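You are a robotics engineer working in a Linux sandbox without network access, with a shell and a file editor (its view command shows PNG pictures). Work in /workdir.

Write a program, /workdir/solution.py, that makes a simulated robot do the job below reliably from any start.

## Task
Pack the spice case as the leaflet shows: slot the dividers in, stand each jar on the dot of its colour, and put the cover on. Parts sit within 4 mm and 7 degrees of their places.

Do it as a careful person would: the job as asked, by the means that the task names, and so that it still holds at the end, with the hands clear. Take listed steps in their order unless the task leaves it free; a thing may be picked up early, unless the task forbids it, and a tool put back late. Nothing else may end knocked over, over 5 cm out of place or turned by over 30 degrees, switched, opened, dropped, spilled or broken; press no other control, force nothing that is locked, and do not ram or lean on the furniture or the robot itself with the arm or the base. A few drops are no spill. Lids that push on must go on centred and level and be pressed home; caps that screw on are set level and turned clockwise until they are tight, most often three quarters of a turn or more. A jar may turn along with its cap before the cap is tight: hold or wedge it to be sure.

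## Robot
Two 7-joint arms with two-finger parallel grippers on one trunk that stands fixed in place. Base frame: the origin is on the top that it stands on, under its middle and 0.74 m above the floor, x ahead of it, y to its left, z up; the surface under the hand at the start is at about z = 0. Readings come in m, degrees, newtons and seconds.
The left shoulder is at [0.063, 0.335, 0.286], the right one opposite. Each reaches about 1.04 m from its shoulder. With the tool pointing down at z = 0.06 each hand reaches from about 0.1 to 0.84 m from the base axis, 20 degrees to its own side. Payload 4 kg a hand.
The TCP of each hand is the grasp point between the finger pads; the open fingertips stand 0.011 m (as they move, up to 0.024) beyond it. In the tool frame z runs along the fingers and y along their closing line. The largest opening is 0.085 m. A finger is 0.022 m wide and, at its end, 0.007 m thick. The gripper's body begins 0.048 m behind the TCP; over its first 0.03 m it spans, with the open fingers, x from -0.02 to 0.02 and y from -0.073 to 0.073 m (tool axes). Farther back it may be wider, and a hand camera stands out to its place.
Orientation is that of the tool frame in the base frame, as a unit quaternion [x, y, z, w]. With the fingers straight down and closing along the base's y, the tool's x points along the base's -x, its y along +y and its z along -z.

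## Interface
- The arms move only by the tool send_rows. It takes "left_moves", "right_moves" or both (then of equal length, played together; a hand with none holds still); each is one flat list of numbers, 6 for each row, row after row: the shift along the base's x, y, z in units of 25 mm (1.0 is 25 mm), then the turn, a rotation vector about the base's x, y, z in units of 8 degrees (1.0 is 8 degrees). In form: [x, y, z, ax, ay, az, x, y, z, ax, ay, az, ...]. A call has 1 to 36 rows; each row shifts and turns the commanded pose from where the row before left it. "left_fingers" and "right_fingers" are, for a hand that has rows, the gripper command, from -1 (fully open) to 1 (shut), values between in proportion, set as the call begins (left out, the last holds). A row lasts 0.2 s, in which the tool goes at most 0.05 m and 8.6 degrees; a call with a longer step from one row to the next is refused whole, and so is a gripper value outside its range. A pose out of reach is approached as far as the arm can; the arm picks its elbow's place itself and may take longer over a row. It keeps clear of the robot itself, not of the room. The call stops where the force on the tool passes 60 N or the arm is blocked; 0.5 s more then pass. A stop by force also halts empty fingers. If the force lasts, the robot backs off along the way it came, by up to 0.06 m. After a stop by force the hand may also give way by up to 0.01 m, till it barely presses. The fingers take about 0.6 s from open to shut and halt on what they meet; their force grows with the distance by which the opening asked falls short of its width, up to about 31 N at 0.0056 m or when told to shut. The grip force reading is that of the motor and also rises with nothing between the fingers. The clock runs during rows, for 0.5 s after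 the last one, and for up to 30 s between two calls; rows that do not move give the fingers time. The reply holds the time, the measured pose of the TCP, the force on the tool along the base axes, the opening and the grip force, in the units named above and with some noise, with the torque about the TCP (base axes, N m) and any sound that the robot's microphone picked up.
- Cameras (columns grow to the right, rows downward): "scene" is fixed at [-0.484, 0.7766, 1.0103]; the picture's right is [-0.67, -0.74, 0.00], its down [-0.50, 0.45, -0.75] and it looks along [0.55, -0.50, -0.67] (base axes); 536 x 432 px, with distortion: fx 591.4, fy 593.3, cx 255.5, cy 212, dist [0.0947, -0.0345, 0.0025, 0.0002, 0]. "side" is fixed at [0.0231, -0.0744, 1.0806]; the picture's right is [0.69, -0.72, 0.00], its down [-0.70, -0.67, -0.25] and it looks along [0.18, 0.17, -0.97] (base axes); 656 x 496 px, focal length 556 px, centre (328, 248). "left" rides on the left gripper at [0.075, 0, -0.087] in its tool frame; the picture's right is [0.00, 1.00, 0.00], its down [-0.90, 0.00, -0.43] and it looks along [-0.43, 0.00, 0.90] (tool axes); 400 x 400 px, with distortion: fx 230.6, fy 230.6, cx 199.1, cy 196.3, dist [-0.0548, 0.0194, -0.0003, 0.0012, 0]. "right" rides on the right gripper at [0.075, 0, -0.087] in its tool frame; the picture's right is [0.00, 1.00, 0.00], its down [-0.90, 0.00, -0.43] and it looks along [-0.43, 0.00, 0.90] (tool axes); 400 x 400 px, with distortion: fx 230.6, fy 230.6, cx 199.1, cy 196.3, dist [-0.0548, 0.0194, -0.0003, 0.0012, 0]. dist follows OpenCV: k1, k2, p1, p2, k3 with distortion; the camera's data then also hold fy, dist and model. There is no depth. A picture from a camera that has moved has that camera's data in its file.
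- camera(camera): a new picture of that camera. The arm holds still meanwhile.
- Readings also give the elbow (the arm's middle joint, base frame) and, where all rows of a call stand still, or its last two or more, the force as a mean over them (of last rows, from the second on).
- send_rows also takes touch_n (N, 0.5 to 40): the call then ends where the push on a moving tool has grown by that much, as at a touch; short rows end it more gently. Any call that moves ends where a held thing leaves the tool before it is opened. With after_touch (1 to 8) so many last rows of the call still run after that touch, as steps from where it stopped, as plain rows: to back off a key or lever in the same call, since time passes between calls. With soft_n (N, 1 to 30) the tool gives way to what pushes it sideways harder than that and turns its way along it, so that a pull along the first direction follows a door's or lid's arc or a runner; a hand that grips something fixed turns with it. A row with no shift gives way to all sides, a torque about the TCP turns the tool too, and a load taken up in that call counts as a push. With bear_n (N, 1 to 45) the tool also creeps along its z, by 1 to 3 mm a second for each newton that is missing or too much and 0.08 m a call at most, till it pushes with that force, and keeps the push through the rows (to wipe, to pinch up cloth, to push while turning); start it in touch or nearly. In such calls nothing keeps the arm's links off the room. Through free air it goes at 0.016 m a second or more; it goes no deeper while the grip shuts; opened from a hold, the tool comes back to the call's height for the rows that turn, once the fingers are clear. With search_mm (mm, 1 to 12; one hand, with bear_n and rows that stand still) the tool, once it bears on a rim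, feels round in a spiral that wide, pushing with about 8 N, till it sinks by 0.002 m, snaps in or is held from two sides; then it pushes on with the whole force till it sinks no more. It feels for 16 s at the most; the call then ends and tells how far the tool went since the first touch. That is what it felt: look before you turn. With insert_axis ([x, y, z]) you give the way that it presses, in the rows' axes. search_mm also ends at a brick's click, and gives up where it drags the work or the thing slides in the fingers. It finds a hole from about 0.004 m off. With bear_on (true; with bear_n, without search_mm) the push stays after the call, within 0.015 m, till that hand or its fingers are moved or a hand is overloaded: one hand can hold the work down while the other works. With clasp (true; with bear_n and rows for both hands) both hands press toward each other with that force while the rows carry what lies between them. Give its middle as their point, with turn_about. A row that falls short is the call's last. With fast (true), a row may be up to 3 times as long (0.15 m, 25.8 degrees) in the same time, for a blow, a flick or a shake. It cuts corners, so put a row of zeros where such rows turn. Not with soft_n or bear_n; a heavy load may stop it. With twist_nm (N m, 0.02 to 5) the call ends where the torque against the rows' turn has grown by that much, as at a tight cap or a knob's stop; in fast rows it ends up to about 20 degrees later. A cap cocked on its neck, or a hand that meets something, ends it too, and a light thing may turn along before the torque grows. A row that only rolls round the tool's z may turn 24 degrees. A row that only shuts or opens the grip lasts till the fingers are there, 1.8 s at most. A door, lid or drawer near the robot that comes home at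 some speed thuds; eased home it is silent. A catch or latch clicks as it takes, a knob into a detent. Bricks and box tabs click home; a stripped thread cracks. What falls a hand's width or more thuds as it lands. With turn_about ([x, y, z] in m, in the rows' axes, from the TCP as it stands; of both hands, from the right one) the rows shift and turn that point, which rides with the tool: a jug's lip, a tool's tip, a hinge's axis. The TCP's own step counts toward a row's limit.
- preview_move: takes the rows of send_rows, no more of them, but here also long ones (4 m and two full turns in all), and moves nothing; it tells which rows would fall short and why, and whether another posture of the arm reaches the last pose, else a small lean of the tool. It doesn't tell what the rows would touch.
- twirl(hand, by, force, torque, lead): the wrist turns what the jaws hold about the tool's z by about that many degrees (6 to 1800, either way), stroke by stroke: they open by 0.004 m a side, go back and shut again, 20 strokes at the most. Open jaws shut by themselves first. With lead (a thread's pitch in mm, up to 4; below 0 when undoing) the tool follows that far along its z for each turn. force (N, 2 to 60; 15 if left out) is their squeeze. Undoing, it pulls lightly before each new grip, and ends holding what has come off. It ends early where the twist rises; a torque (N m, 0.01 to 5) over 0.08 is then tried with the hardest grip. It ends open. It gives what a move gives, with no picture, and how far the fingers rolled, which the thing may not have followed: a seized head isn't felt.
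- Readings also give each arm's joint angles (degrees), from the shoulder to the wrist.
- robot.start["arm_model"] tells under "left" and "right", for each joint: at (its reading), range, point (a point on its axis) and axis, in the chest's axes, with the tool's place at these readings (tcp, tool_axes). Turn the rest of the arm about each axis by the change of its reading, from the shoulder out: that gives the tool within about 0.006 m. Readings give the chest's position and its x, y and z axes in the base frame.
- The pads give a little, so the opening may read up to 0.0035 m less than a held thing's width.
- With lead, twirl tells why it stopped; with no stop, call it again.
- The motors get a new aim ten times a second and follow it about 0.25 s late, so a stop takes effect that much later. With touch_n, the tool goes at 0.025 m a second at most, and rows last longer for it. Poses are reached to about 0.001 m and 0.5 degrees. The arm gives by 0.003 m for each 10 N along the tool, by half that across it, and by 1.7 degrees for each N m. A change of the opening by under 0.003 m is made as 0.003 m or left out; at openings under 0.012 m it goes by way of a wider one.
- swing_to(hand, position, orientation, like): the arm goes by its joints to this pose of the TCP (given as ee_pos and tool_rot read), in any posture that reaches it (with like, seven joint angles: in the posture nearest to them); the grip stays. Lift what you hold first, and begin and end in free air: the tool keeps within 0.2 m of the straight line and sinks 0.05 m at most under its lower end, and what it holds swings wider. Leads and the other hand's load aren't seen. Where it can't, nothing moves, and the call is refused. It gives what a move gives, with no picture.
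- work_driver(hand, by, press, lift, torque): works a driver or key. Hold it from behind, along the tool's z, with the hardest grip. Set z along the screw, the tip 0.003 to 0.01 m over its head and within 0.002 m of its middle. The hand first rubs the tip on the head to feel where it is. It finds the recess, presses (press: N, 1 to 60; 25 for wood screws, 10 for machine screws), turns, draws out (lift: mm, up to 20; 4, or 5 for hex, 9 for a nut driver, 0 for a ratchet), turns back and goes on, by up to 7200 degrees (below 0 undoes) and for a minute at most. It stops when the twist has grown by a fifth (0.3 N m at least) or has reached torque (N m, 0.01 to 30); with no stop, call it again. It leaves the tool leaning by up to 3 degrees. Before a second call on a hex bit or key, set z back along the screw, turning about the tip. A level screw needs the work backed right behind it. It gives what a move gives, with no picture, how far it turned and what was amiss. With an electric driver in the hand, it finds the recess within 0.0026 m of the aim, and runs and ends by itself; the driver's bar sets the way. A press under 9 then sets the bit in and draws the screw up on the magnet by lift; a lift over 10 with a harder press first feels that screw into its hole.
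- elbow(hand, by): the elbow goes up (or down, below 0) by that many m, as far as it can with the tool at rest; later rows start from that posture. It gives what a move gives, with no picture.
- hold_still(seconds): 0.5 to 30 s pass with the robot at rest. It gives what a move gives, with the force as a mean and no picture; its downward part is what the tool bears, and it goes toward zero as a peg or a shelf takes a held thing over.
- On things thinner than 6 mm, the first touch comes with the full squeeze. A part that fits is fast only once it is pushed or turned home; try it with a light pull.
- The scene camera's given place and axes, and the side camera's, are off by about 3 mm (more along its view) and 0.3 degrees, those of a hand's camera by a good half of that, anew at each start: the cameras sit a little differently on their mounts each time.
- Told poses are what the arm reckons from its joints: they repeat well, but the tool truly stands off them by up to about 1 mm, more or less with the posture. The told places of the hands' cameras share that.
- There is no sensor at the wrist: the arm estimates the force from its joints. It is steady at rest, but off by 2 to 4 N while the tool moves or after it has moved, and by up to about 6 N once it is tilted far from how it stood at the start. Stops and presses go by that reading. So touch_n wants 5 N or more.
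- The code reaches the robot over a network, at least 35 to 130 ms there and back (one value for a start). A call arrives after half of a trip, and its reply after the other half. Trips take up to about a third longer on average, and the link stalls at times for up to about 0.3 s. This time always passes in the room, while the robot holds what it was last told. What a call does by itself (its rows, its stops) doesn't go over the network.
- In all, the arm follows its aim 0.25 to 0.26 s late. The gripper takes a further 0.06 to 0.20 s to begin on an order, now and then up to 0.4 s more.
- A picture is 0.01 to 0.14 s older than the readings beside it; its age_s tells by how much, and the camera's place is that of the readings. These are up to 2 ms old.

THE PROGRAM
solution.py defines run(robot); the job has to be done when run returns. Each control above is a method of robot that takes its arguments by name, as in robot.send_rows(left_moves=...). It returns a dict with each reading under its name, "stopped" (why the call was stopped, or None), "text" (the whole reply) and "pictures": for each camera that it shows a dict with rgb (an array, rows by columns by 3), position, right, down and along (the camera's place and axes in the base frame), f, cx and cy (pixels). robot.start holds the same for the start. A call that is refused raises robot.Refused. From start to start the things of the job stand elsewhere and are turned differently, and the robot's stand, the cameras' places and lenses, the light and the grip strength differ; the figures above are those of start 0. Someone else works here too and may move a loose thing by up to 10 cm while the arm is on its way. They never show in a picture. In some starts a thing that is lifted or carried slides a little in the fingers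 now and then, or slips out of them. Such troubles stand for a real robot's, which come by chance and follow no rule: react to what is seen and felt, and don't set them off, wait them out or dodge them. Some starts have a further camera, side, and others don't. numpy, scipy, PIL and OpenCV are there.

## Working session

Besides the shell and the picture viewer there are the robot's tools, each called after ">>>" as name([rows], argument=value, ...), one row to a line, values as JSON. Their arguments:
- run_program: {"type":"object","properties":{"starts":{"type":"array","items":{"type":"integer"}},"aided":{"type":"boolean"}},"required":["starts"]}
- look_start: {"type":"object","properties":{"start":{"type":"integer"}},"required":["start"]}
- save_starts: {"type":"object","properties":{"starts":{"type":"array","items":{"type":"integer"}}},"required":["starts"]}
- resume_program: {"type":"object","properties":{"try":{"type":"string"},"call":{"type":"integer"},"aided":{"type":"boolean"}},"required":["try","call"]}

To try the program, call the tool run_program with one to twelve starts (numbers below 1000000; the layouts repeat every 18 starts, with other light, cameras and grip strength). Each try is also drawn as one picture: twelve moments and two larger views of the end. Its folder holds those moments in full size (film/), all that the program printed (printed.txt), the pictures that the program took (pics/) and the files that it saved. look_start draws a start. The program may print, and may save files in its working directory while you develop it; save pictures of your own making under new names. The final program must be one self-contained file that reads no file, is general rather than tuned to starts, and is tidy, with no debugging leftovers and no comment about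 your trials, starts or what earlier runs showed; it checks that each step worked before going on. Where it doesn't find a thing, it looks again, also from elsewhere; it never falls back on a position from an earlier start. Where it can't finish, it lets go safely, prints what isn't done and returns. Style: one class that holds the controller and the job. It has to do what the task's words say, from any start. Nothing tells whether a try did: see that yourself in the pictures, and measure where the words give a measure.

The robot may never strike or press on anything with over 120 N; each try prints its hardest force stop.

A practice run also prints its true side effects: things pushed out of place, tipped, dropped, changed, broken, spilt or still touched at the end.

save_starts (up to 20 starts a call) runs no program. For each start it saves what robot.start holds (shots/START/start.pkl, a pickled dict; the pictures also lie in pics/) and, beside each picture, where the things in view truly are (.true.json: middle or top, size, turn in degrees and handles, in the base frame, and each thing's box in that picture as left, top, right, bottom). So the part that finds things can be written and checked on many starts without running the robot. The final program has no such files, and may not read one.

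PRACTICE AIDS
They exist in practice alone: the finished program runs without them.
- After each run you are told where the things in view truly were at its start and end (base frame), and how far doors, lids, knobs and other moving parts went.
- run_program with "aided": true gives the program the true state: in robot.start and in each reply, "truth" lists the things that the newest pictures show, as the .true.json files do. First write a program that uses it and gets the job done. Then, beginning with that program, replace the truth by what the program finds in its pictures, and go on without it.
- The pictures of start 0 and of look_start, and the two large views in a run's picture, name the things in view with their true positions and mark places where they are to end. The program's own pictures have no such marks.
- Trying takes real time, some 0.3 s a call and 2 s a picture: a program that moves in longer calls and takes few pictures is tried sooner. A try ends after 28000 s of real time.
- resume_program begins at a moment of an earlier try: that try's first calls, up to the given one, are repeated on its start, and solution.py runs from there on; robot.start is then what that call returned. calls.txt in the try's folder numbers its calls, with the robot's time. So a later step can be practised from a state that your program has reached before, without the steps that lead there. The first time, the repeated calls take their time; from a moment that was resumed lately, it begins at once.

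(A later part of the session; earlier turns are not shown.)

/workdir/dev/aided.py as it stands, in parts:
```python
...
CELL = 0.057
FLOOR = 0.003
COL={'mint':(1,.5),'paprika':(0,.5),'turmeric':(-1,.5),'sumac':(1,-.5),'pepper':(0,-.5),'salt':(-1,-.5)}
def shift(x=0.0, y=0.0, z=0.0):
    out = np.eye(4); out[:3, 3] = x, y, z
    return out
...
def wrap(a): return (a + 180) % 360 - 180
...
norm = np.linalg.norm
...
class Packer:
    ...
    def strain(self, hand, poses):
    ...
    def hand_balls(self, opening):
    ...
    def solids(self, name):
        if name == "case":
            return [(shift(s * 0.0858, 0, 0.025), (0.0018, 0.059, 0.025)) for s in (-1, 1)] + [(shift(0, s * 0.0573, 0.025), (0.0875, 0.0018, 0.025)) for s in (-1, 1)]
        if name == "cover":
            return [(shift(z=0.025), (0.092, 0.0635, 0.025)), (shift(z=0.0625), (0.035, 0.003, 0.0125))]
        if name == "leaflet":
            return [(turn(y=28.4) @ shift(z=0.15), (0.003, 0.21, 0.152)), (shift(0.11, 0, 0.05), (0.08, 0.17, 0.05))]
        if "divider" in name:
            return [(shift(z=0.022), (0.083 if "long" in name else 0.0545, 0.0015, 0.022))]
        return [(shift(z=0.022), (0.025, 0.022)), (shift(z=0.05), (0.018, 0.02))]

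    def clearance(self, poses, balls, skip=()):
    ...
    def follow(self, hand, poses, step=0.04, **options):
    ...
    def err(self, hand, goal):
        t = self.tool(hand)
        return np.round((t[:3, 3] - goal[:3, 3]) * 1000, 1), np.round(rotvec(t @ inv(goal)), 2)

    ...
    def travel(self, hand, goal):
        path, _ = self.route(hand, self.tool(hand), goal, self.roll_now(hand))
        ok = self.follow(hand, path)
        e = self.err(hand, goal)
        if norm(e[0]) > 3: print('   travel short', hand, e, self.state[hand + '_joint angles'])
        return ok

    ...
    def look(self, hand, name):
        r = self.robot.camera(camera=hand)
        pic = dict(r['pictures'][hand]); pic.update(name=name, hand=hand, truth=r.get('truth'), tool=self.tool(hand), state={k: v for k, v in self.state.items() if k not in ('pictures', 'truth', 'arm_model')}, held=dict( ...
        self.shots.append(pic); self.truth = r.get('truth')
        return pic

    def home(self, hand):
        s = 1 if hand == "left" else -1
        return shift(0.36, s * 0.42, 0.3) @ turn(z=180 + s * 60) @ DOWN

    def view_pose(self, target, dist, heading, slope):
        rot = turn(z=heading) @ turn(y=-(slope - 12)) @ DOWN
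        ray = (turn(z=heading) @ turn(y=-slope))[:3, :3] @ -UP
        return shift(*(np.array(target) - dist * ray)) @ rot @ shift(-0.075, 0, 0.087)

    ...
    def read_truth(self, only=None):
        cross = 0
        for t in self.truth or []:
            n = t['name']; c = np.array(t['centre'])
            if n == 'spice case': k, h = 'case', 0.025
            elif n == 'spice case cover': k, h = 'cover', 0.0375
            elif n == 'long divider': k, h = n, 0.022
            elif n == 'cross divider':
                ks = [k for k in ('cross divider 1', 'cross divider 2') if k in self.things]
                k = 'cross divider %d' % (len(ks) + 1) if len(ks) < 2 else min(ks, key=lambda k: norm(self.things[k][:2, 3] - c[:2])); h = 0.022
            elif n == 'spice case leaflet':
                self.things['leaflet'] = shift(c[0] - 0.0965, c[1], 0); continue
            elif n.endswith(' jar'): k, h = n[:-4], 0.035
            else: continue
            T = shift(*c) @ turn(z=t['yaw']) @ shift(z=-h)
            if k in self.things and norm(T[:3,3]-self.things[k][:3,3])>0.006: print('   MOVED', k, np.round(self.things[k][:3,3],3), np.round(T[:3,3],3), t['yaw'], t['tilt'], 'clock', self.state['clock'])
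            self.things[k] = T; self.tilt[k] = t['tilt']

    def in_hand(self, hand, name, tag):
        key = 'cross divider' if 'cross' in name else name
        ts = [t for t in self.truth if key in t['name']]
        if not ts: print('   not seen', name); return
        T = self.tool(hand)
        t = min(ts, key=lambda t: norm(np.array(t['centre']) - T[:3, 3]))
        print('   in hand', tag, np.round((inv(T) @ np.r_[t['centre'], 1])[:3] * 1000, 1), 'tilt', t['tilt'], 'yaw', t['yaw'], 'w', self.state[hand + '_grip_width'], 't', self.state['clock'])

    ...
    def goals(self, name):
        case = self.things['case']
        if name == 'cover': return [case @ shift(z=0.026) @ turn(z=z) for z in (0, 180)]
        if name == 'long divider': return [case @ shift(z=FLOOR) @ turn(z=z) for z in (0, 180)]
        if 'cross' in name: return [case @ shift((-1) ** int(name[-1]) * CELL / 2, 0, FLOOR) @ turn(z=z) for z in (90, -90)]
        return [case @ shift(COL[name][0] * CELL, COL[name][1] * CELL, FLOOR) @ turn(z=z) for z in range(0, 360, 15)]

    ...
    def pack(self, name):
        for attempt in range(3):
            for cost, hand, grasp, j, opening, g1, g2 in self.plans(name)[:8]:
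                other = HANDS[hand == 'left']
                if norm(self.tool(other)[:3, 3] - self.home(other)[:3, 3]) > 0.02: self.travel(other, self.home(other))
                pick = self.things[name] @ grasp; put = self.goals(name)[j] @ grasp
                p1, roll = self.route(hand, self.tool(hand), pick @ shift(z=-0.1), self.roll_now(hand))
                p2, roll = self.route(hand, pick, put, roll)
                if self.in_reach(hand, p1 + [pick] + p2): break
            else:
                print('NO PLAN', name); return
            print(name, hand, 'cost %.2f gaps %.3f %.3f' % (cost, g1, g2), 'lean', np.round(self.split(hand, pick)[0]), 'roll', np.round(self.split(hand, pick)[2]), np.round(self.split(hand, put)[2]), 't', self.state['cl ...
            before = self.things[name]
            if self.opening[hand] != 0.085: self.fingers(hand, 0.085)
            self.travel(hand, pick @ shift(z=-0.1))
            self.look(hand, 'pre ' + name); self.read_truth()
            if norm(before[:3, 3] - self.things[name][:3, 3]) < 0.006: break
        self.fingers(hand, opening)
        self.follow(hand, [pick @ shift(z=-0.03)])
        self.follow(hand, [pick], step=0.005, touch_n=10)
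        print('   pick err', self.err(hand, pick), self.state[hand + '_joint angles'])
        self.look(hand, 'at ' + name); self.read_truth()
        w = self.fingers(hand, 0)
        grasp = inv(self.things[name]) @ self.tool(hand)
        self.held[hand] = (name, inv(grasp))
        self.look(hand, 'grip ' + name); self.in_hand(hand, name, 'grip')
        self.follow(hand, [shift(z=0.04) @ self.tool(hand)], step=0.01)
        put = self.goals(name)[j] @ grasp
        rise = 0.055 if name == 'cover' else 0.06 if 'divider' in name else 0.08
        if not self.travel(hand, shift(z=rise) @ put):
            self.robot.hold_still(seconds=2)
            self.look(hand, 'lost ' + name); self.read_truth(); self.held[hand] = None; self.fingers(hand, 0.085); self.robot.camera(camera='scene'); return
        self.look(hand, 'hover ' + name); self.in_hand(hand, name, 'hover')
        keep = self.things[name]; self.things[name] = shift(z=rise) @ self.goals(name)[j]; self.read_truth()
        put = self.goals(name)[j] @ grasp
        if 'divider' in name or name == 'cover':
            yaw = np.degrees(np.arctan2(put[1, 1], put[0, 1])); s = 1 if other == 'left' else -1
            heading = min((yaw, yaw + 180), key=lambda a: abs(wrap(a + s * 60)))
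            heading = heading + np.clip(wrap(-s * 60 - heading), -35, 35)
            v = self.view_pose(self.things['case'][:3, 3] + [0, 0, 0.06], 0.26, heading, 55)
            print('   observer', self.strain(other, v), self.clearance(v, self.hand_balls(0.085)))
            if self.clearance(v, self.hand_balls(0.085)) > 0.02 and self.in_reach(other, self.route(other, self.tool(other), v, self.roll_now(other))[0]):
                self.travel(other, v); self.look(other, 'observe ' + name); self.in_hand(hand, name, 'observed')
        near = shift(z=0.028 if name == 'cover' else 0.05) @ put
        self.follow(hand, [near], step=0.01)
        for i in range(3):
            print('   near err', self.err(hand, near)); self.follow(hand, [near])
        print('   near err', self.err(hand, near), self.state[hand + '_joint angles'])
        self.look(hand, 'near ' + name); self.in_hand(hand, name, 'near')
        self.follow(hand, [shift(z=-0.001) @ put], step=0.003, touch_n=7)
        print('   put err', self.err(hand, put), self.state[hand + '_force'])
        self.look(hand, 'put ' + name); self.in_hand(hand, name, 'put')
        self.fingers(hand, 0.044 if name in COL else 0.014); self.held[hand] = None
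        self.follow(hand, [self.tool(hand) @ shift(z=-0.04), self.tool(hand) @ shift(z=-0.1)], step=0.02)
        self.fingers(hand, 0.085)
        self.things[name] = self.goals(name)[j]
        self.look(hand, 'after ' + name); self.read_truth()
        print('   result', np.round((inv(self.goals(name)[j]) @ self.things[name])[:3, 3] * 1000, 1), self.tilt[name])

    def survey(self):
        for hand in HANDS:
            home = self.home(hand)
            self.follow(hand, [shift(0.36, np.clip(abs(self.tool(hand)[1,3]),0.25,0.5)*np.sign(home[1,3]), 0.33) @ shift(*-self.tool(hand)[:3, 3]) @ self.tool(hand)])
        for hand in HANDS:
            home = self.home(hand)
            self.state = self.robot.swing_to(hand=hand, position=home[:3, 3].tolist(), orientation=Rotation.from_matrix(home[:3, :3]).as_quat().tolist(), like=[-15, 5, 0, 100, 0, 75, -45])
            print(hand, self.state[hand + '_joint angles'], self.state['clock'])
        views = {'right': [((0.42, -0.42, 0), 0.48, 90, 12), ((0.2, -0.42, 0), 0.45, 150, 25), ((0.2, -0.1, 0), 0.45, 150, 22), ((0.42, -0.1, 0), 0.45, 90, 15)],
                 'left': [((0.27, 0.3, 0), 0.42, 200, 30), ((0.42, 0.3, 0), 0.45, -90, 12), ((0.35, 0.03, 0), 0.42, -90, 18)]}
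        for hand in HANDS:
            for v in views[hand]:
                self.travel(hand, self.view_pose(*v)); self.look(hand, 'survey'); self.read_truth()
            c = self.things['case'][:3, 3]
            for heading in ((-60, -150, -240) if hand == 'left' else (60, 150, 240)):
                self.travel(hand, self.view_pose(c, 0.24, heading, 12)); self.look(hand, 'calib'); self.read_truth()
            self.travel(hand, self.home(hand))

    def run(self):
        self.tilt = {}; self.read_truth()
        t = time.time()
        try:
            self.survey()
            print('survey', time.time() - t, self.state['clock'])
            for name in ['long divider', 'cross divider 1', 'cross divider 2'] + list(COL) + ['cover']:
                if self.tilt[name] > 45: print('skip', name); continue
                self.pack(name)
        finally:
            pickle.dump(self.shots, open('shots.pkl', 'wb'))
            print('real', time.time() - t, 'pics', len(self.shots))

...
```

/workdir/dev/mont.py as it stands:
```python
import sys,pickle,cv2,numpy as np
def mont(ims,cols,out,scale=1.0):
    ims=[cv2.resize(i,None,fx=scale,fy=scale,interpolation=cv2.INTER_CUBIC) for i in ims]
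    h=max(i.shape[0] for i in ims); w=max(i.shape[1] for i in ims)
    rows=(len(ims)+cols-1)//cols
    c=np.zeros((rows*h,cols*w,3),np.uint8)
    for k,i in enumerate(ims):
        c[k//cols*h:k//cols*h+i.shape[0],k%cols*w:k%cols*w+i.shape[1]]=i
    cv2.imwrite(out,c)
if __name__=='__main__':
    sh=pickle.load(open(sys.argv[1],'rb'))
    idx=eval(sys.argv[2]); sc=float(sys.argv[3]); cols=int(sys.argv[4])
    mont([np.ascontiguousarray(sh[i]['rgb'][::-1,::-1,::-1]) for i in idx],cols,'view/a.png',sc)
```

>>> run_program(starts=[0], aided=true)

```text
start 0: the program ran to its end; ended at 322 s after 247 calls; force stops 0; side effects: none; picture: runs/006_start0/film.png
truly, at the start (base frame, m): spice case middle [0.323, 0.063, 0.025], turned 121.0 degrees; long divider middle [0.307, 0.373, 0.031], turned -90.0 degrees; cross divider middle [0.237, 0.44, 0.031], turned -90.0 degrees; cross divider middle [0.238, 0.304, 0.031], turned -90.0 degrees; turmeric jar middle [0.184, -0.273, 0.04], turned 110.0 degrees; paprika jar middle [0.399, -0.159, 0.044], turned 17.0 degrees; mint jar middle [0.111, -0.008, 0.035], turned -18.0 degrees; salt jar middle [0.45, -0.242, 0.044], turned -73.0 degrees; pepper jar middle [0.24, -0.15, 0.044], turned 3.0 degrees; sumac jar middle [0.32, -0.121, 0.044], turned -180.0 degrees; spice case cover middle [0.472, 0.391, 0.047], turned 0.0 degrees; spice case leaflet middle [0.605, 0.07, 0.133], turned -90.0 degrees; jar board middle [0.345, -0.22, 0.005], turned -90.0 degrees; divider board middle [0.342, 0.373, 0.013], turned -90.0 degrees; teal t-shirt middle [0.363, 0.654, 0.04], its own corners (two of the hem, then the upper outer ends) [[0.424, 0.68, 0.005], [0.373, 0.633, 0.005], [0.257, 0.666, 0.005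], [0.339, 0.694, 0.005]], the middle of its top edge [0.348, 0.673, 0.083], 17% lying open; clothes basket middle [0.345, 0.642, 0.045], turned -90.0 degrees
truly, at the end (base frame, m): spice case middle [0.352, 0.106, 0.025], turned 139.0 degrees; long divider middle [0.352, 0.105, 0.026], turned 140.0 degrees; cross divider middle [0.374, 0.087, 0.026], turned -134.0 degrees; cross divider middle [0.331, 0.124, 0.026], turned -128.0 degrees; turmeric jar middle [0.37, 0.043, 0.065], turned 148.0 degrees; paprika jar middle [0.333, 0.083, 0.039], turned 66.0 degrees; mint jar middle [0.291, 0.121, 0.039], turned -10.0 degrees; salt jar middle [0.414, 0.09, 0.039], turned -40.0 degrees; pepper jar middle [0.382, 0.13, 0.067], turned 32.0 degrees; sumac jar middle [0.328, 0.164, 0.039], turned -145.0 degrees; spice case cover middle [0.472, 0.391, 0.047], turned 0.0 degrees; spice case leaflet middle [0.605, 0.07, 0.133], turned -90.0 degrees; divider board middle [0.342, 0.373, 0.013], turned -90.0 degrees; teal t-shirt middle [0.363, 0.654, 0.04], its own corners (two of the hem, then the upper outer ends) [[0.424, 0.68, 0.005], [0.373, 0.633, 0.005], [0.257, 0.666, 0.005], [0.339, 0.694, 0.005]], the middle of its top edge [0.348, 0.673, 0.083], 17% lying open; clothes basket middle [0.345, 0.642, 0.045], turned -90.0 degrees; jar board middle [0.345, -0.22, 0.005], turned -90.0 degrees
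t 0 yaw 3.0 w 0.0356 t 280.6
   in hand hover [ 0.7  0.3 39.8] tilt 0 yaw 16.0 w 0.0356 t 284.9
   MOVED case [0.324 0.064 0.   ] [0.352 0.105 0.   ] 139.0 0 clock 284.9
   MOVED long divider [0.324 0.063 0.004] [0.353 0.105 0.004] 140.0 1 clock 284.9
   MOVED cross divider 1 [0.338 0.039 0.004] [0.374 0.087 0.004] -135.0 2 clock 284.9
   MOVED cross divider 2 [0.309 0.088 0.004] [0.331 0.123 0.004] -130.0 0 clock 284.9
   MOVED turmeric [ 0.322 -0.001  0.029] [0.371 0.045 0.028] 147.0 48 clock 284.9
   MOVED paprika [0.299 0.05  0.004] [0.333 0.084 0.004] 64.0 0 clock 284.9
   MOVED mint [0.271 0.098 0.004] [0.291 0.121 0.004] -11.0 0 clock 284.9
   MOVED sumac [0.32  0.127 0.004] [0.328 0.164 0.004] -145.0 0 clock 284.9
   near err (array([-0.4, -0.3,  0.1]), array([ 0.26, -0.1 , -0.26]))
   near err (array([-0.7, -0.4,  0. ]), array([ 0.14,  0.01, -0.26]))
   near err (array([0.3, 0.4, 0.2]), array([-0.32,  0.34,  0.31]))
   near err (array([-0., -0.,  0.]), array([ 0.15, -0.11,  0.31])) [51.7, 42.4, -7.0, 78.5, 5.4, 59.4, -55.5]
   in hand near [-7.3  0.2 38.2] tilt 19 yaw 40.0 w 0.036 t 289.1
   STOP stopped in row 6 (right hand): the force on the tool changed by as much as was asked; the commanded pose now lies on the row's line, as far along as the tool got [-0.8, 1.1, -1.4]
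   put err (array([ 0.3,  0.4, 42.8]), array([0.15, 0.01, 0.31])) [-0.8, 1.1, -1.4]
   in hand put [-6.6  0.7 38. ] tilt 19 yaw 40.0 w 0.036 t 290.9
   MOVED pepper [0.371 0.127 0.003] [0.385 0.129 0.033] 33.0 56 clock 294.8
   result [12.7 -6.8 30. ] 56
salt right cost 1.34 gaps 0.065 0.006 lean [-12.   3.   0.] roll -124.0 -127.0 t 294.8
   pick err (array([1.1, 0.6, 0.7]), array([-0.21, -0.29, -0.11])) [36.7, 35.4, 23.3, 107.5, -3.6, 45.3, -117.2]
   in hand grip [-5.4  0.2 42. ] tilt 1 yaw -73.0 w 0.0356 t 304.6
   in hand hover [-5.4  0.5 41.5] tilt 1 yaw -40.0 w 0.0356 t 309.4
   near err (array([-0.7, -1.2, -0.9]), array([ 0.14, -0.02,  0.13]))
   near err (array([0.4, 0.1, 0.3]), array([-0.25,  0.35, -0.4 ]))
   near err (array([0.3, 0.3, 0. ]), array([ 0.13, -0.02,  0.23]))
   near err (array([0.3, 0.3, 0.1]), array([ 0.13, -0.03,  0.07])) [62.2, 46.7, 13.2, 70.7, 0.7, 69.6, -123.9]
   in hand near [-5.2  0.2 41.1] tilt 1 yaw -40.0 w 0.0356 t 313.1
   put err (array([-0.6, -0.4,  0.6]), array([-0.23, -0.34,  0.08])) [-1.9, 0.0, -0.2]
   in hand put [-5.3  0.5 41.6] tilt 0 yaw -40.0 w 0.0356 t 317.2
   result [0.3 0.1 1. ] 0
NO PLAN cover
real 442.93737840652466 pics 77
```

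```bash
cd /workdir; cut -c1-210 runs/006_start0/printed.txt | head -118
```

```text
left [-2.4, 1.6, 15.0, 106.3, -0.5, 72.2, -42.3] 10.6
right [-13.1, 2.0, 4.1, 105.9, -0.2, 72.3, -42.5] 21.7
survey 72.69902896881104 71.3
long divider left cost 0.95 gaps 0.032 0.026 lean [-6. -0.  0.] roll 73.0 -12.0 t 71.3
   pick err (array([-0.4, -0. , -0.1]), array([-0.  , -0.47,  0.35])) [-29.1, 25.8, -14.4, 140.1, 1.4, 16.0, -75.6]
   in hand grip [ 0.2 -0.  24.9] tilt 1 yaw -90.0 w 0.0029 t 79.3
   in hand hover [-0.6 -0.3 25. ] tilt 0 yaw 121.0 w 0.0029 t 86.2
   observer inf 0.09887037957530326
    right hand would fall short: row 15 (row 15: joint 4 at its end (1 is at the shoulder); short by 0.024 m and 0.0 degrees; no clear posture reaches the last pose from here; it does with the tool turned
   near err (array([0.2, 0.5, 0.4]), array([ 0.05, -0.11, -0.11]))
   near err (array([ 0.2, -0.1,  0.4]), array([-0.32,  0.35,  0.43]))
   near err (array([ 0.2, -0. ,  0.3]), array([ 0.05, -0.11, -0.11]))
   near err (array([0.1, 0.1, 0.2]), array([ 0.05, -0.11, -0.11])) [13.1, 40.6, -49.9, 109.5, 37.2, 54.8, -23.5]
   in hand near [ 0.2  0.1 25.1] tilt 0 yaw 121.0 w 0.0029 t 89.4
   STOP stopped in row 18 (left hand): the force on the tool changed by as much as was asked; the commanded pose now lies on the row's line, as far along as the tool got [-0.1, 0.9, 0.6]
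   put err (array([-0.4, -0.2,  1. ]), array([ 0.05, -0.11, -0.11])) [-0.1, 0.9, 0.6]
   in hand put [ 0.2 -0.4 24.9] tilt 0 yaw 121.0 w 0.0029 t 93.8
   result [0.5 0.9 1. ] 0
cross divider 1 left cost 0.83 gaps 0.032 0.011 lean [-12.  -0.   0.] roll 42.0 66.0 t 98.2
   pick err (array([-0.8,  0.1,  0. ]), array([0.06, 0.26, 0.14])) [-58.6, 27.1, -12.6, 138.2, -5.4, 24.2, -38.1]
   in hand grip [-22.    0.3  31.3] tilt 0 yaw -90.0 w 0.0032 t 108.9
   in hand hover [-21.9  -0.9  31.1] tilt 0 yaw -149.0 w 0.0029 t 114.4
   observer 0.0 0.08890319184887695
   in hand observed [-21.4  -0.1  31.3] tilt 0 yaw -149.0 w 0.0029 t 118.3
   near err (array([ 0.4, -0.4,  0. ]), array([ 0.06,  0.28, -0.01]))
   near err (array([-0.5,  0.5, -0.2]), array([0.11, 0.16, 0.07]))
   near err (array([ 0.4, -0.1,  0. ]), array([-0.17, -0.15, -0.  ]))
   near err (array([ 0.4, -0.2,  0. ]), array([-0.17, -0.15, -0.  ])) [8.8, 38.8, -38.3, 105.7, 16.0, 46.9, -83.6]
   in hand near [-21.9  -0.3  31.2] tilt 0 yaw -149.0 w 0.0029 t 121.5
   put err (array([0.1, 0.1, 0.9]), array([-0.  ,  0.14,  0.11])) [-0.3, -0.1, 3.0]
   in hand put [-21.7   0.1  31.2] tilt 0 yaw -149.0 w 0.0029 t 125.8
   result [-0.5 -0.2  1. ] 0
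cross divider 2 right cost 1.72 gaps 0.032 0.009 lean [-0. -0.  0.] roll 16.0 -30.0 t 134.0
   pick err (array([-0.2, -0.2, -1.4]), array([0.  , 0.16, 0.16])) [64.7, 60.3, -21.9, 58.6, 21.0, 64.5, 4.8]
   in hand grip [22.2  0.2 22.8] tilt 0 yaw -90.0 w 0.0029 t 146.1
   in hand hover [22.2 -0.2 23.6] tilt 0 yaw -149.0 w 0.0029 t 150.7
   observer inf 0.052511406342559276
    left hand would fall short: row 13 (row 13: joint 4 at its end (1 is at the shoulder); short by 0.068 m and 0.0 degrees; no clear posture reaches the last pose from here; it does with the tool turned 
   near err (array([0.3, 0.8, 0.1]), array([-0.06,  0.28, -0.06]))
   near err (array([-0.4, -0.1, -0.1]), array([ 0.28, -0.1 ,  0.41]))
   near err (array([-0.3,  0.1,  0. ]), array([ 0.28, -0.1 , -0.06]))
   near err (array([0.8, 0. , 0.3]), array([-0.25,  0.11, -0.2 ])) [52.8, 36.2, -11.5, 98.9, 9.5, 46.0, -37.6]
   in hand near [22.5 -0.5 23. ] tilt 0 yaw -149.0 w 0.0029 t 153.8
   STOP stopped in row 18 (right hand): the force on the tool changed by as much as was asked; the commanded pose now lies on the row's line, as far along as the tool got [0.2, 0.5, 1.8]
   put err (array([0.5, 0.1, 1. ]), array([-0.33, -0.03, -0.06])) [0.2, 0.5, 1.8]
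   in hand put [22.6 -0.2 22.8] tilt 0 yaw -149.0 w 0.0029 t 158.3
   result [0.5 0.2 1. ] 0
mint right cost 0.78 gaps 0.030 0.007 lean [ 0.  0. -0.] roll -84.0 -78.0 t 163.1
   pick err (array([-0.1, -0.1, -0.3]), array([ 0.22, -0.24,  0.14])) [75.7, 26.1, -6.8, 127.3, 7.1, 26.7, -91.2]
   in hand grip [-0.6  0.3 39.8] tilt 0 yaw -18.0 w 0.0356 t 171.0
   in hand hover [-0.7  0.5 39.8] tilt 0 yaw -29.0 w 0.0356 t 174.9
   near err (array([-0. ,  0.3,  0.1]), array([ 0.14, -0.11, -0.03]))
   near err (array([-0.2,  0.2, -0.4]), array([-0.29,  0.17, -0.03]))
   near err (array([-0. ,  0.3,  0.3]), array([ 0.14, -0.11, -0.03]))
   near err (array([-0.9, -0.6, -0.3]), array([ 0.02, -0.1 , -0.03])) [62.1, 33.5, -2.8, 96.0, 2.4, 50.1, -79.9]
   in hand near [-1.1 -0.  39.5] tilt 0 yaw -29.0 w 0.0356 t 178.6
   put err (array([ 0.9, -0.5,  1. ]), array([0.15, 0.  , 0.08])) [0.0, -1.9, 3.2]
   in hand put [-0.8  0.1 39.8] tilt 0 yaw -29.0 w 0.0356 t 182.6
   result [0.8 0.2 1. ] 0
paprika right cost 0.80 gaps 0.050 0.007 lean [ 0.  0. -0.] roll -71.0 -72.0 t 187.5
   pick err (array([0.1, 0. , 0.2]), array([-0.19, -0.17,  0.18])) [32.3, 28.9, 7.4, 117.3, -5.8, 34.1, -63.8]
   in hand grip [-0.2 -0.5 40. ] tilt 0 yaw 17.0 w 0.0356 t 196.0
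   in hand hover [-0.7 -0.1 40.5] tilt 0 yaw 46.0 w 0.0356 t 199.9
   near err (array([ 0.1, -0.7, -0.2]), array([0.15, 0.06, 0.03]))
   near err (array([-0.4,  0.7,  0.5]), array([ 0.14, -0.06,  0.03]))
   near err (array([ 0.2,  0.2, -0.8]), array([-0.31, -0.  ,  0.03]))
   near err (array([0.1, 0.1, 0.2]), array([-0.2 , -0.02,  0.03])) [56.5, 30.7, -1.8, 101.4, 1.7, 47.9, -73.1]
   in hand near [ 0.1 -0.3 40.2] tilt 0 yaw 46.0 w 0.0356 t 203.5
   put err (array([0.5, 0. , 1. ]), array([ 0.11, -0.28, -0.08])) [0.5, 0.7, 1.4]
   in hand put [-0.4 -0.  40. ] tilt 0 yaw 46.0 w 0.0356 t 207.7
   result [ 0.1 -0.5  1. ] 0
turmeric left cost 1.28 gaps 0.021 0.007 lean [ 0.  0. -0.] roll 39.0 37.0 t 217.7
   pick err (array([ 0.4,  0.1, -1.3]), array([0.19, 0.18, 0.01])) [58.3, 63.1, -49.6, 62.9, 45.3, 72.2, -63.7]
   in hand grip [-0.7 -3.  40. ] tilt 14 yaw 110.0 w 0.0372 t 228.6
   in hand hover [-0.1 -3.3 41. ] tilt 14 yaw 136.0 w 0.0372 t 233.0
   near err (array([-0.4, -0.1, -0.5]), array([-0.28, -0.3 ,  0.13]))
   near err (array([ 0. , -0.2,  0.1]), array([ 0.1 , -0.  ,  0.12]))
   near err (array([ 0. , -0.2, -0.2]), array([0.12, 0.11, 0.12]))
   near err (array([ 0. , -0.2, -0.2]), array([ 0.1 , -0.  ,  0.12])) [16.8, 39.9, -52.7, 103.9, 37.5, 56.0, -71.4]
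   in hand near [ 0.3 -3.  39.8] tilt 13 yaw 136.0 w 0.0372 t 236.6
   STOP stopped in row 6 (left hand): the force on the tool changed by as much as was asked; the commanded pose now lies on the row's line, as far along as the tool got [-1.2, 0.8, -0.1]
   put err (array([ 0.7, -0.2, 39.9]), array([-0.08, -0.56, -0.23])) [-1.2, 0.8, -0.1]
   in hand put [ 0.2 -3.1 40.9] tilt 14 yaw 136.0 w 0.0372 t 238.5
   MOVED turmeric [0.329 0.    0.003] [ 0.322 -0.001  0.029] 127.0 45 clock 242.4
   result [ 4.   5.9 26. ] 45
sumac right cost 0.75 gaps 0.033 0.007 lean [ 0.  0. -0.] roll -70.0 -75.0 t 246.8
   pick err (array([-0.4,  0.2, -0.5]), array([ 0.11, -0.03,  0.34])) [40.2, 25.1, 2.1, 125.5, -1.9, 29.4, -66.4]
   in hand grip [ 0.2  0.6 39.9] tilt 0 yaw -180.0 w 0.0356 t 255.5
   in hand hover [-0.1  0.1 40.2] tilt 0 yaw -164.0 w 0.0356 t 259.9
   near err (array([ 0.5, -0.8,  0.5]), array([-0.03, -0.24, -0.21]))
   near err (array([-0.4, -0.2,  0.2]), array([-0.33,  0.14,  0.24]))
   near err (array([ 0.2,  0.7, -0.2]), array([0.48, 0.16, 0.24]))
   near err (array([-0.3, -0.6,  0.6]), array([-0.34,  0.03, -0.21])) [58.7, 39.2, -2.9, 84.6, 2.3, 56.5, -76.2]
   in hand near [ 0.4  0.3 40.5] tilt 0 yaw -164.0 w 0.0356 t 263.4
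   STOP stopped in row 18 (right hand): the force on the tool changed by as much as was asked; the commanded pose now lies on the row's line, as far along as the tool got [-0.5, 1.1, 0.8]
   put err (array([-0. , -0.9,  1. ]), array([-0.01, -0.13, -0.21])) [-0.5, 1.1, 0.8]
   in hand put [ 0.9  0.  39.9] tilt 0 yaw -164.0 w 0.0356 t 268.0
   result [-0.7  0.8  1. ] 0
pepper right cost 0.55 gaps 0.065 0.007 lean [ 0.  0. -0.] roll -73.0 -69.0 t 272.1
   pick err (array([-0.2,  0.3,  0.2]), array([-0.08,  0.14, -0.07])) [45.5, 18.8, 1.0, 138.9, -1.0, 22.5, -70.8]
   in hand grip [ 0.4  0.2 40.2] tilt 0 yaw 3.0 w 0.0356 t 280.6
   in hand hover [ 0.7  0.3 39.8] tilt 0 yaw 16.0 w 0.0356 t 284.9
   MOVED case [0.324 0.064 0.   ] [0.352 0.105 0.   ] 139.0 0 clock 284.9
   MOVED long divider [0.324 0.063 0.004] [0.353 0.105 0.004] 140.0 1 clock 284.9
   MOVED cross divider 1 [0.338 0.039 0.004] [0.374 0.087 0.004] -135.0 2 clock 284.9
   MOVED cross divider 2 [0.309 0.088 0.004] [0.331 0.123 0.004] -130.0 0 clock 284.9
   MOVED turmeric [ 0.322 -0.001  0.029] [0.371 0.045 0.028] 147.0 48 clock 284.9
   MOVED paprika [0.299 0.05  0.004] [0.333 0.084 0.004] 64.0 0 clock 284.9
   MOVED mint [0.271 0.098 0.004] [0.291 0.121 0.004] -11.0 0 clock 284.9
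   MOVED sumac [0.32  0.127 0.004] [0.328 0.164 0.004] -145.0 0 clock 284.9
   near err (array([-0.4, -0.3,  0.1]), array([ 0.26, -0.1 , -0.26]))
   near err (array([-0.7, -0.4,  0. ]), array([ 0.14,  0.01, -0.26]))
   near err (array([0.3, 0.4, 0.2]), array([-0.32,  0.34,  0.31]))
   near err (array([-0., -0.,  0.]), array([ 0.15, -0.11,  0.31])) [51.7, 42.4, -7.0, 78.5, 5.4, 59.4, -55.5]
   in hand near [-7.3  0.2 38.2] tilt 19 yaw 40.0 w 0.036 t 289.1
   STOP stopped in row 6 (right hand): the force on the tool changed by as much as was asked; the commanded pose now lies on the row's line, as far along as the tool got [-0.8, 1.1, -1.4]
   put err (array([ 0.3,  0.4, 42.8]), array([0.15, 0.01, 0.31])) [-0.8, 1.1, -1.4]
   in hand put [-6.6  0.7 38. ] tilt 19 yaw 40.0 w 0.036 t 290.9
```

```bash
cd /workdir; python3 -c "
import pickle
for i,p in enumerate(pickle.load(open('runs/006_start0/shots.pkl','rb'))): print(i,p['hand'][0],p['name'],end='; ')
"; python3 dev/mont.py runs/006_start0/shots.pkl "[13,15,16,17,20,22,23,24,25,28,35,37]" 1.25 4
```

```text
0 l survey; 1 l survey; 2 l survey; 3 l calib; 4 l calib; 5 l calib; 6 r survey; 7 r survey; 8 r survey; 9 r survey; 10 r calib; 11 r calib; 12 r calib; 13 l pre long divider; 14 l at long divider; 15 l grip long divider; 16 l hover long divider; 17 l near long divider; 18 l put long divider; 19 l after long divider; 20 l pre cross divider 1; 21 l at cross divider 1; 22 l grip cross divider 1; 23 l hover cross divider 1; 24 r observe cross divider 1; 25 l near cross divider 1; 26 l put cross divider 1; 27 l after cross divider 1; 28 r pre cross divider 2; 29 r at cross divider 2; 30 r grip cross divider 2; 31 r hover cross divider 2; 32 r near cross divider 2; 33 r put cross divider 2; 34 r after cross divider 2; 35 r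 pre mint; 36 r at mint; 37 r grip mint; 38 r hover mint; 39 r near mint; 40 r put mint; 41 r after mint; 42 r pre paprika; 43 r at paprika; 44 r grip paprika; 45 r hover paprika; 46 r near paprika; 47 r put paprika; 48 r after paprika; 49 l pre turmeric; 50 l at turmeric; 51 l grip turmeric; 52 l hover turmeric; 53 l near turmeric; 54 l put turmeric; 55 l after turmeric; 56 r pre sumac; 57 r at sumac; 58 r grip sumac; 59 r hover sumac; 60 r near sumac; 61 r put sumac; 62 r after sumac; 63 r pre pepper; 64 r at pepper; 65 r grip pepper; 66 r hover pepper; 67 r near pepper; 68 r put pepper; 69 r after pepper; 70 r pre salt; 71 r at salt; 72 r grip salt; 73 r hover salt; 74 r near salt; 75 r put salt; 76 r after salt; 
```

View /workdir/view/a.png

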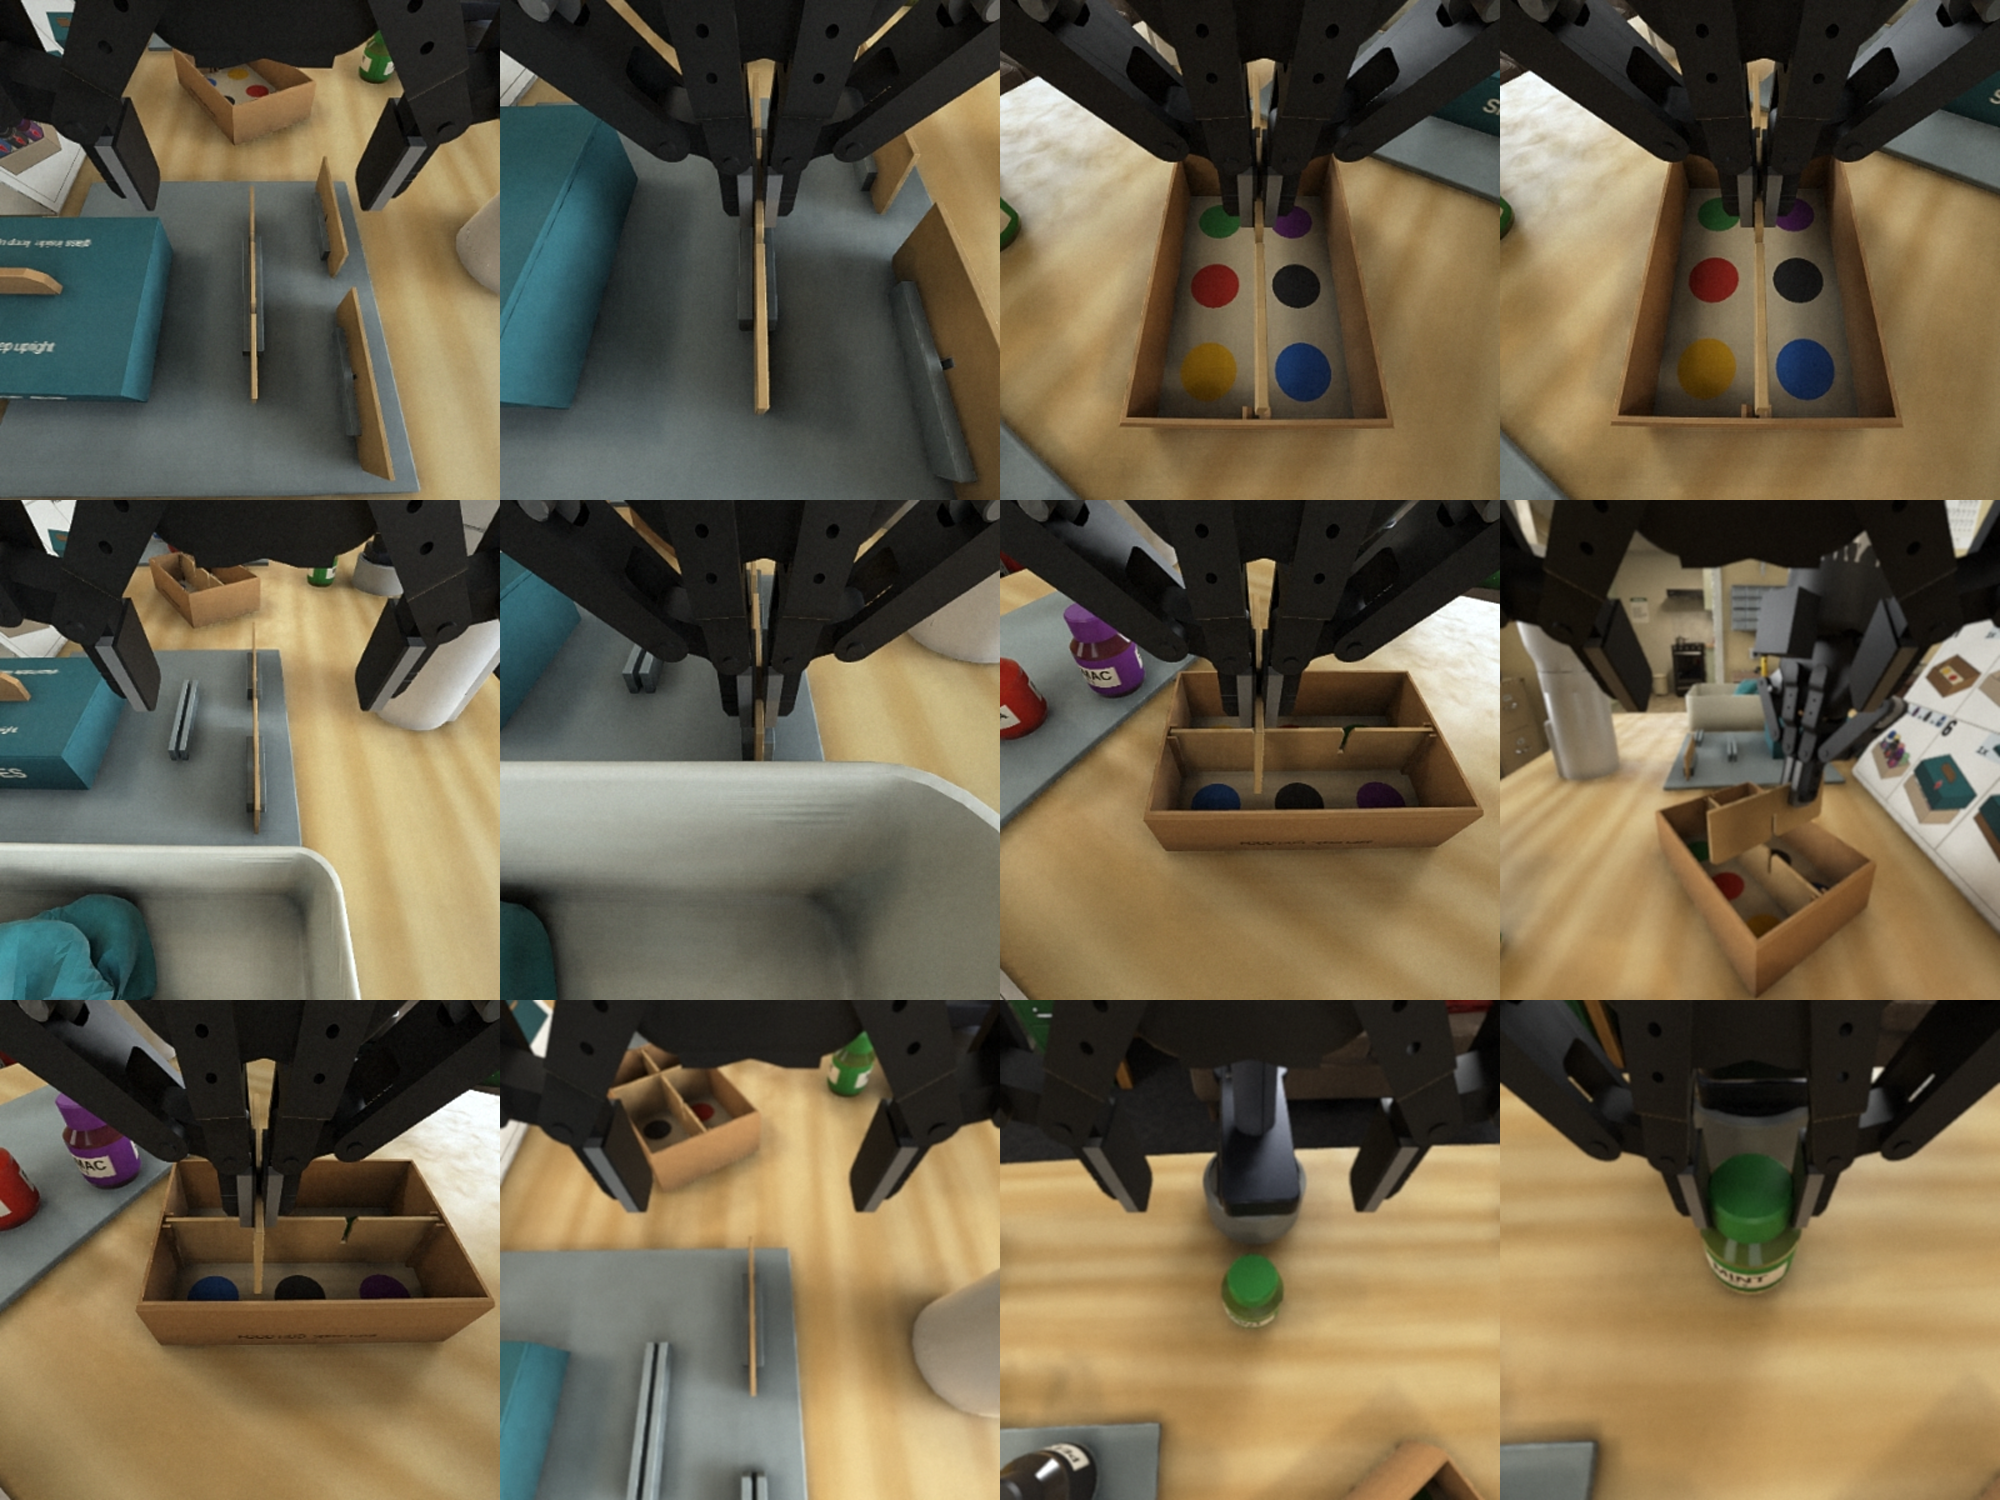

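```bash
cd /workdir; python3 - <<'EOF'
s=open('dev/aided.py').read()
s=s.replace("FLOOR = 0.003","FLOOR = 0.004")
s=s.replace("if self.tilt[name] > 45: print","if self.tilt[name] > 8: self.peek(name); print")
s=s.replace("""        for i in range(3):
            print('   near err', self.err(hand, near)); self.follow(hand, [near])
""","""        self.follow(hand, [near])
""")
s=s.replace("self.look(hand, 'at ' + name); self.read_truth()","self.truth = self.state.get('truth'); self.read_truth()")
s=s.replace("self.look(hand, 'near ' + name); self.in_hand(hand, name, 'near')","self.truth = self.state.get('truth'); self.in_hand(hand, name, 'near'); print('   case now', [(t['centre'], t['yaw']) for t in self.truth if t['name'] == 'spice case'])")
s=s.replace("self.look(hand, 'put ' + name); self.in_hand","self.truth = self.state.get('truth'); self.in_hand")
s=s.replace("""        put = self.goals(name)[j] @ grasp
        if 'divider' in name or""","""        if norm((self.goals(name)[j] @ grasp - put)[:3, 3]) > 0.005:
            self.travel(hand, shift(z=rise) @ self.goals(name)[j] @ grasp); self.look(hand, 'hover ' + name)
        put = self.goals(name)[j] @ grasp
        if 'divider' in name or""")
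s=s.replace("""            heading = min((yaw, yaw + 180), key=lambda a: abs(wrap(a + s * 60)))
            heading = heading + np.clip(wrap(-s * 60 - heading), -35, 35)
            v = self.view_pose(self.things['case'][:3, 3] + [0, 0, 0.06], 0.26, heading, 55)
""","""            vs = [(self.strain(other, self.view_pose(self.things['case'][:3, 3] + [0, 0, 0.06], 0.25, yaw + b + o, sl)) + (o / 40) ** 2 + ((sl - 55) / 20) ** 2 + (wrap(yaw + b + o + s * 90) / 90) ** 2, yaw + b + o, sl) for b in (0, 180) for o in range(-50, 51, 10) for sl in (35, 45, 55)]
            vs = [self.view_pose(self.things['case'][:3, 3] + [0, 0, 0.06], 0.25, h, sl) for c, h, sl in sorted(vs)]
            v = ([v for v in vs if self.clearance(v, self.hand_balls(0.085)) > 0.03] + vs)[0]
""")
s=s.replace("""        if name == "leaflet":""","""        if name == "basket":
            return [(shift(z=0.05), (0.15, 0.11, 0.055))]
        if name == "leaflet":""")
s=s.replace("""            elif n.endswith(' jar')""","""            elif n == 'divider board':
                self.things['basket'] = shift(0.345, c[1] + 0.265, 0); continue
            elif n.endswith(' jar')""")
s=s.replace("""    def survey(self):""","""    def peek(self, name):
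        c = self.things[name][:3, 3] + [0, 0, 0.035]
        vs = [self.view_pose(c, 0.21, h, sl) for h in range(0, 360, 30) for sl in (15, 30)]
        vs = sorted([v for v in vs if self.clearance(v, self.hand_balls(0.085)) > 0.02], key=lambda v: self.strain('right', v))
        self.travel('left', self.home('left'))
        for v in vs[:3:2]:
            if np.isfinite(self.strain('right', v)):
                self.travel('right', v); self.look('right', 'peek ' + name)

    def survey(self):""")
open('dev/aided.py','w').write(s)
EOF
cp dev/aided.py solution.py
```

```text
(no output)
```

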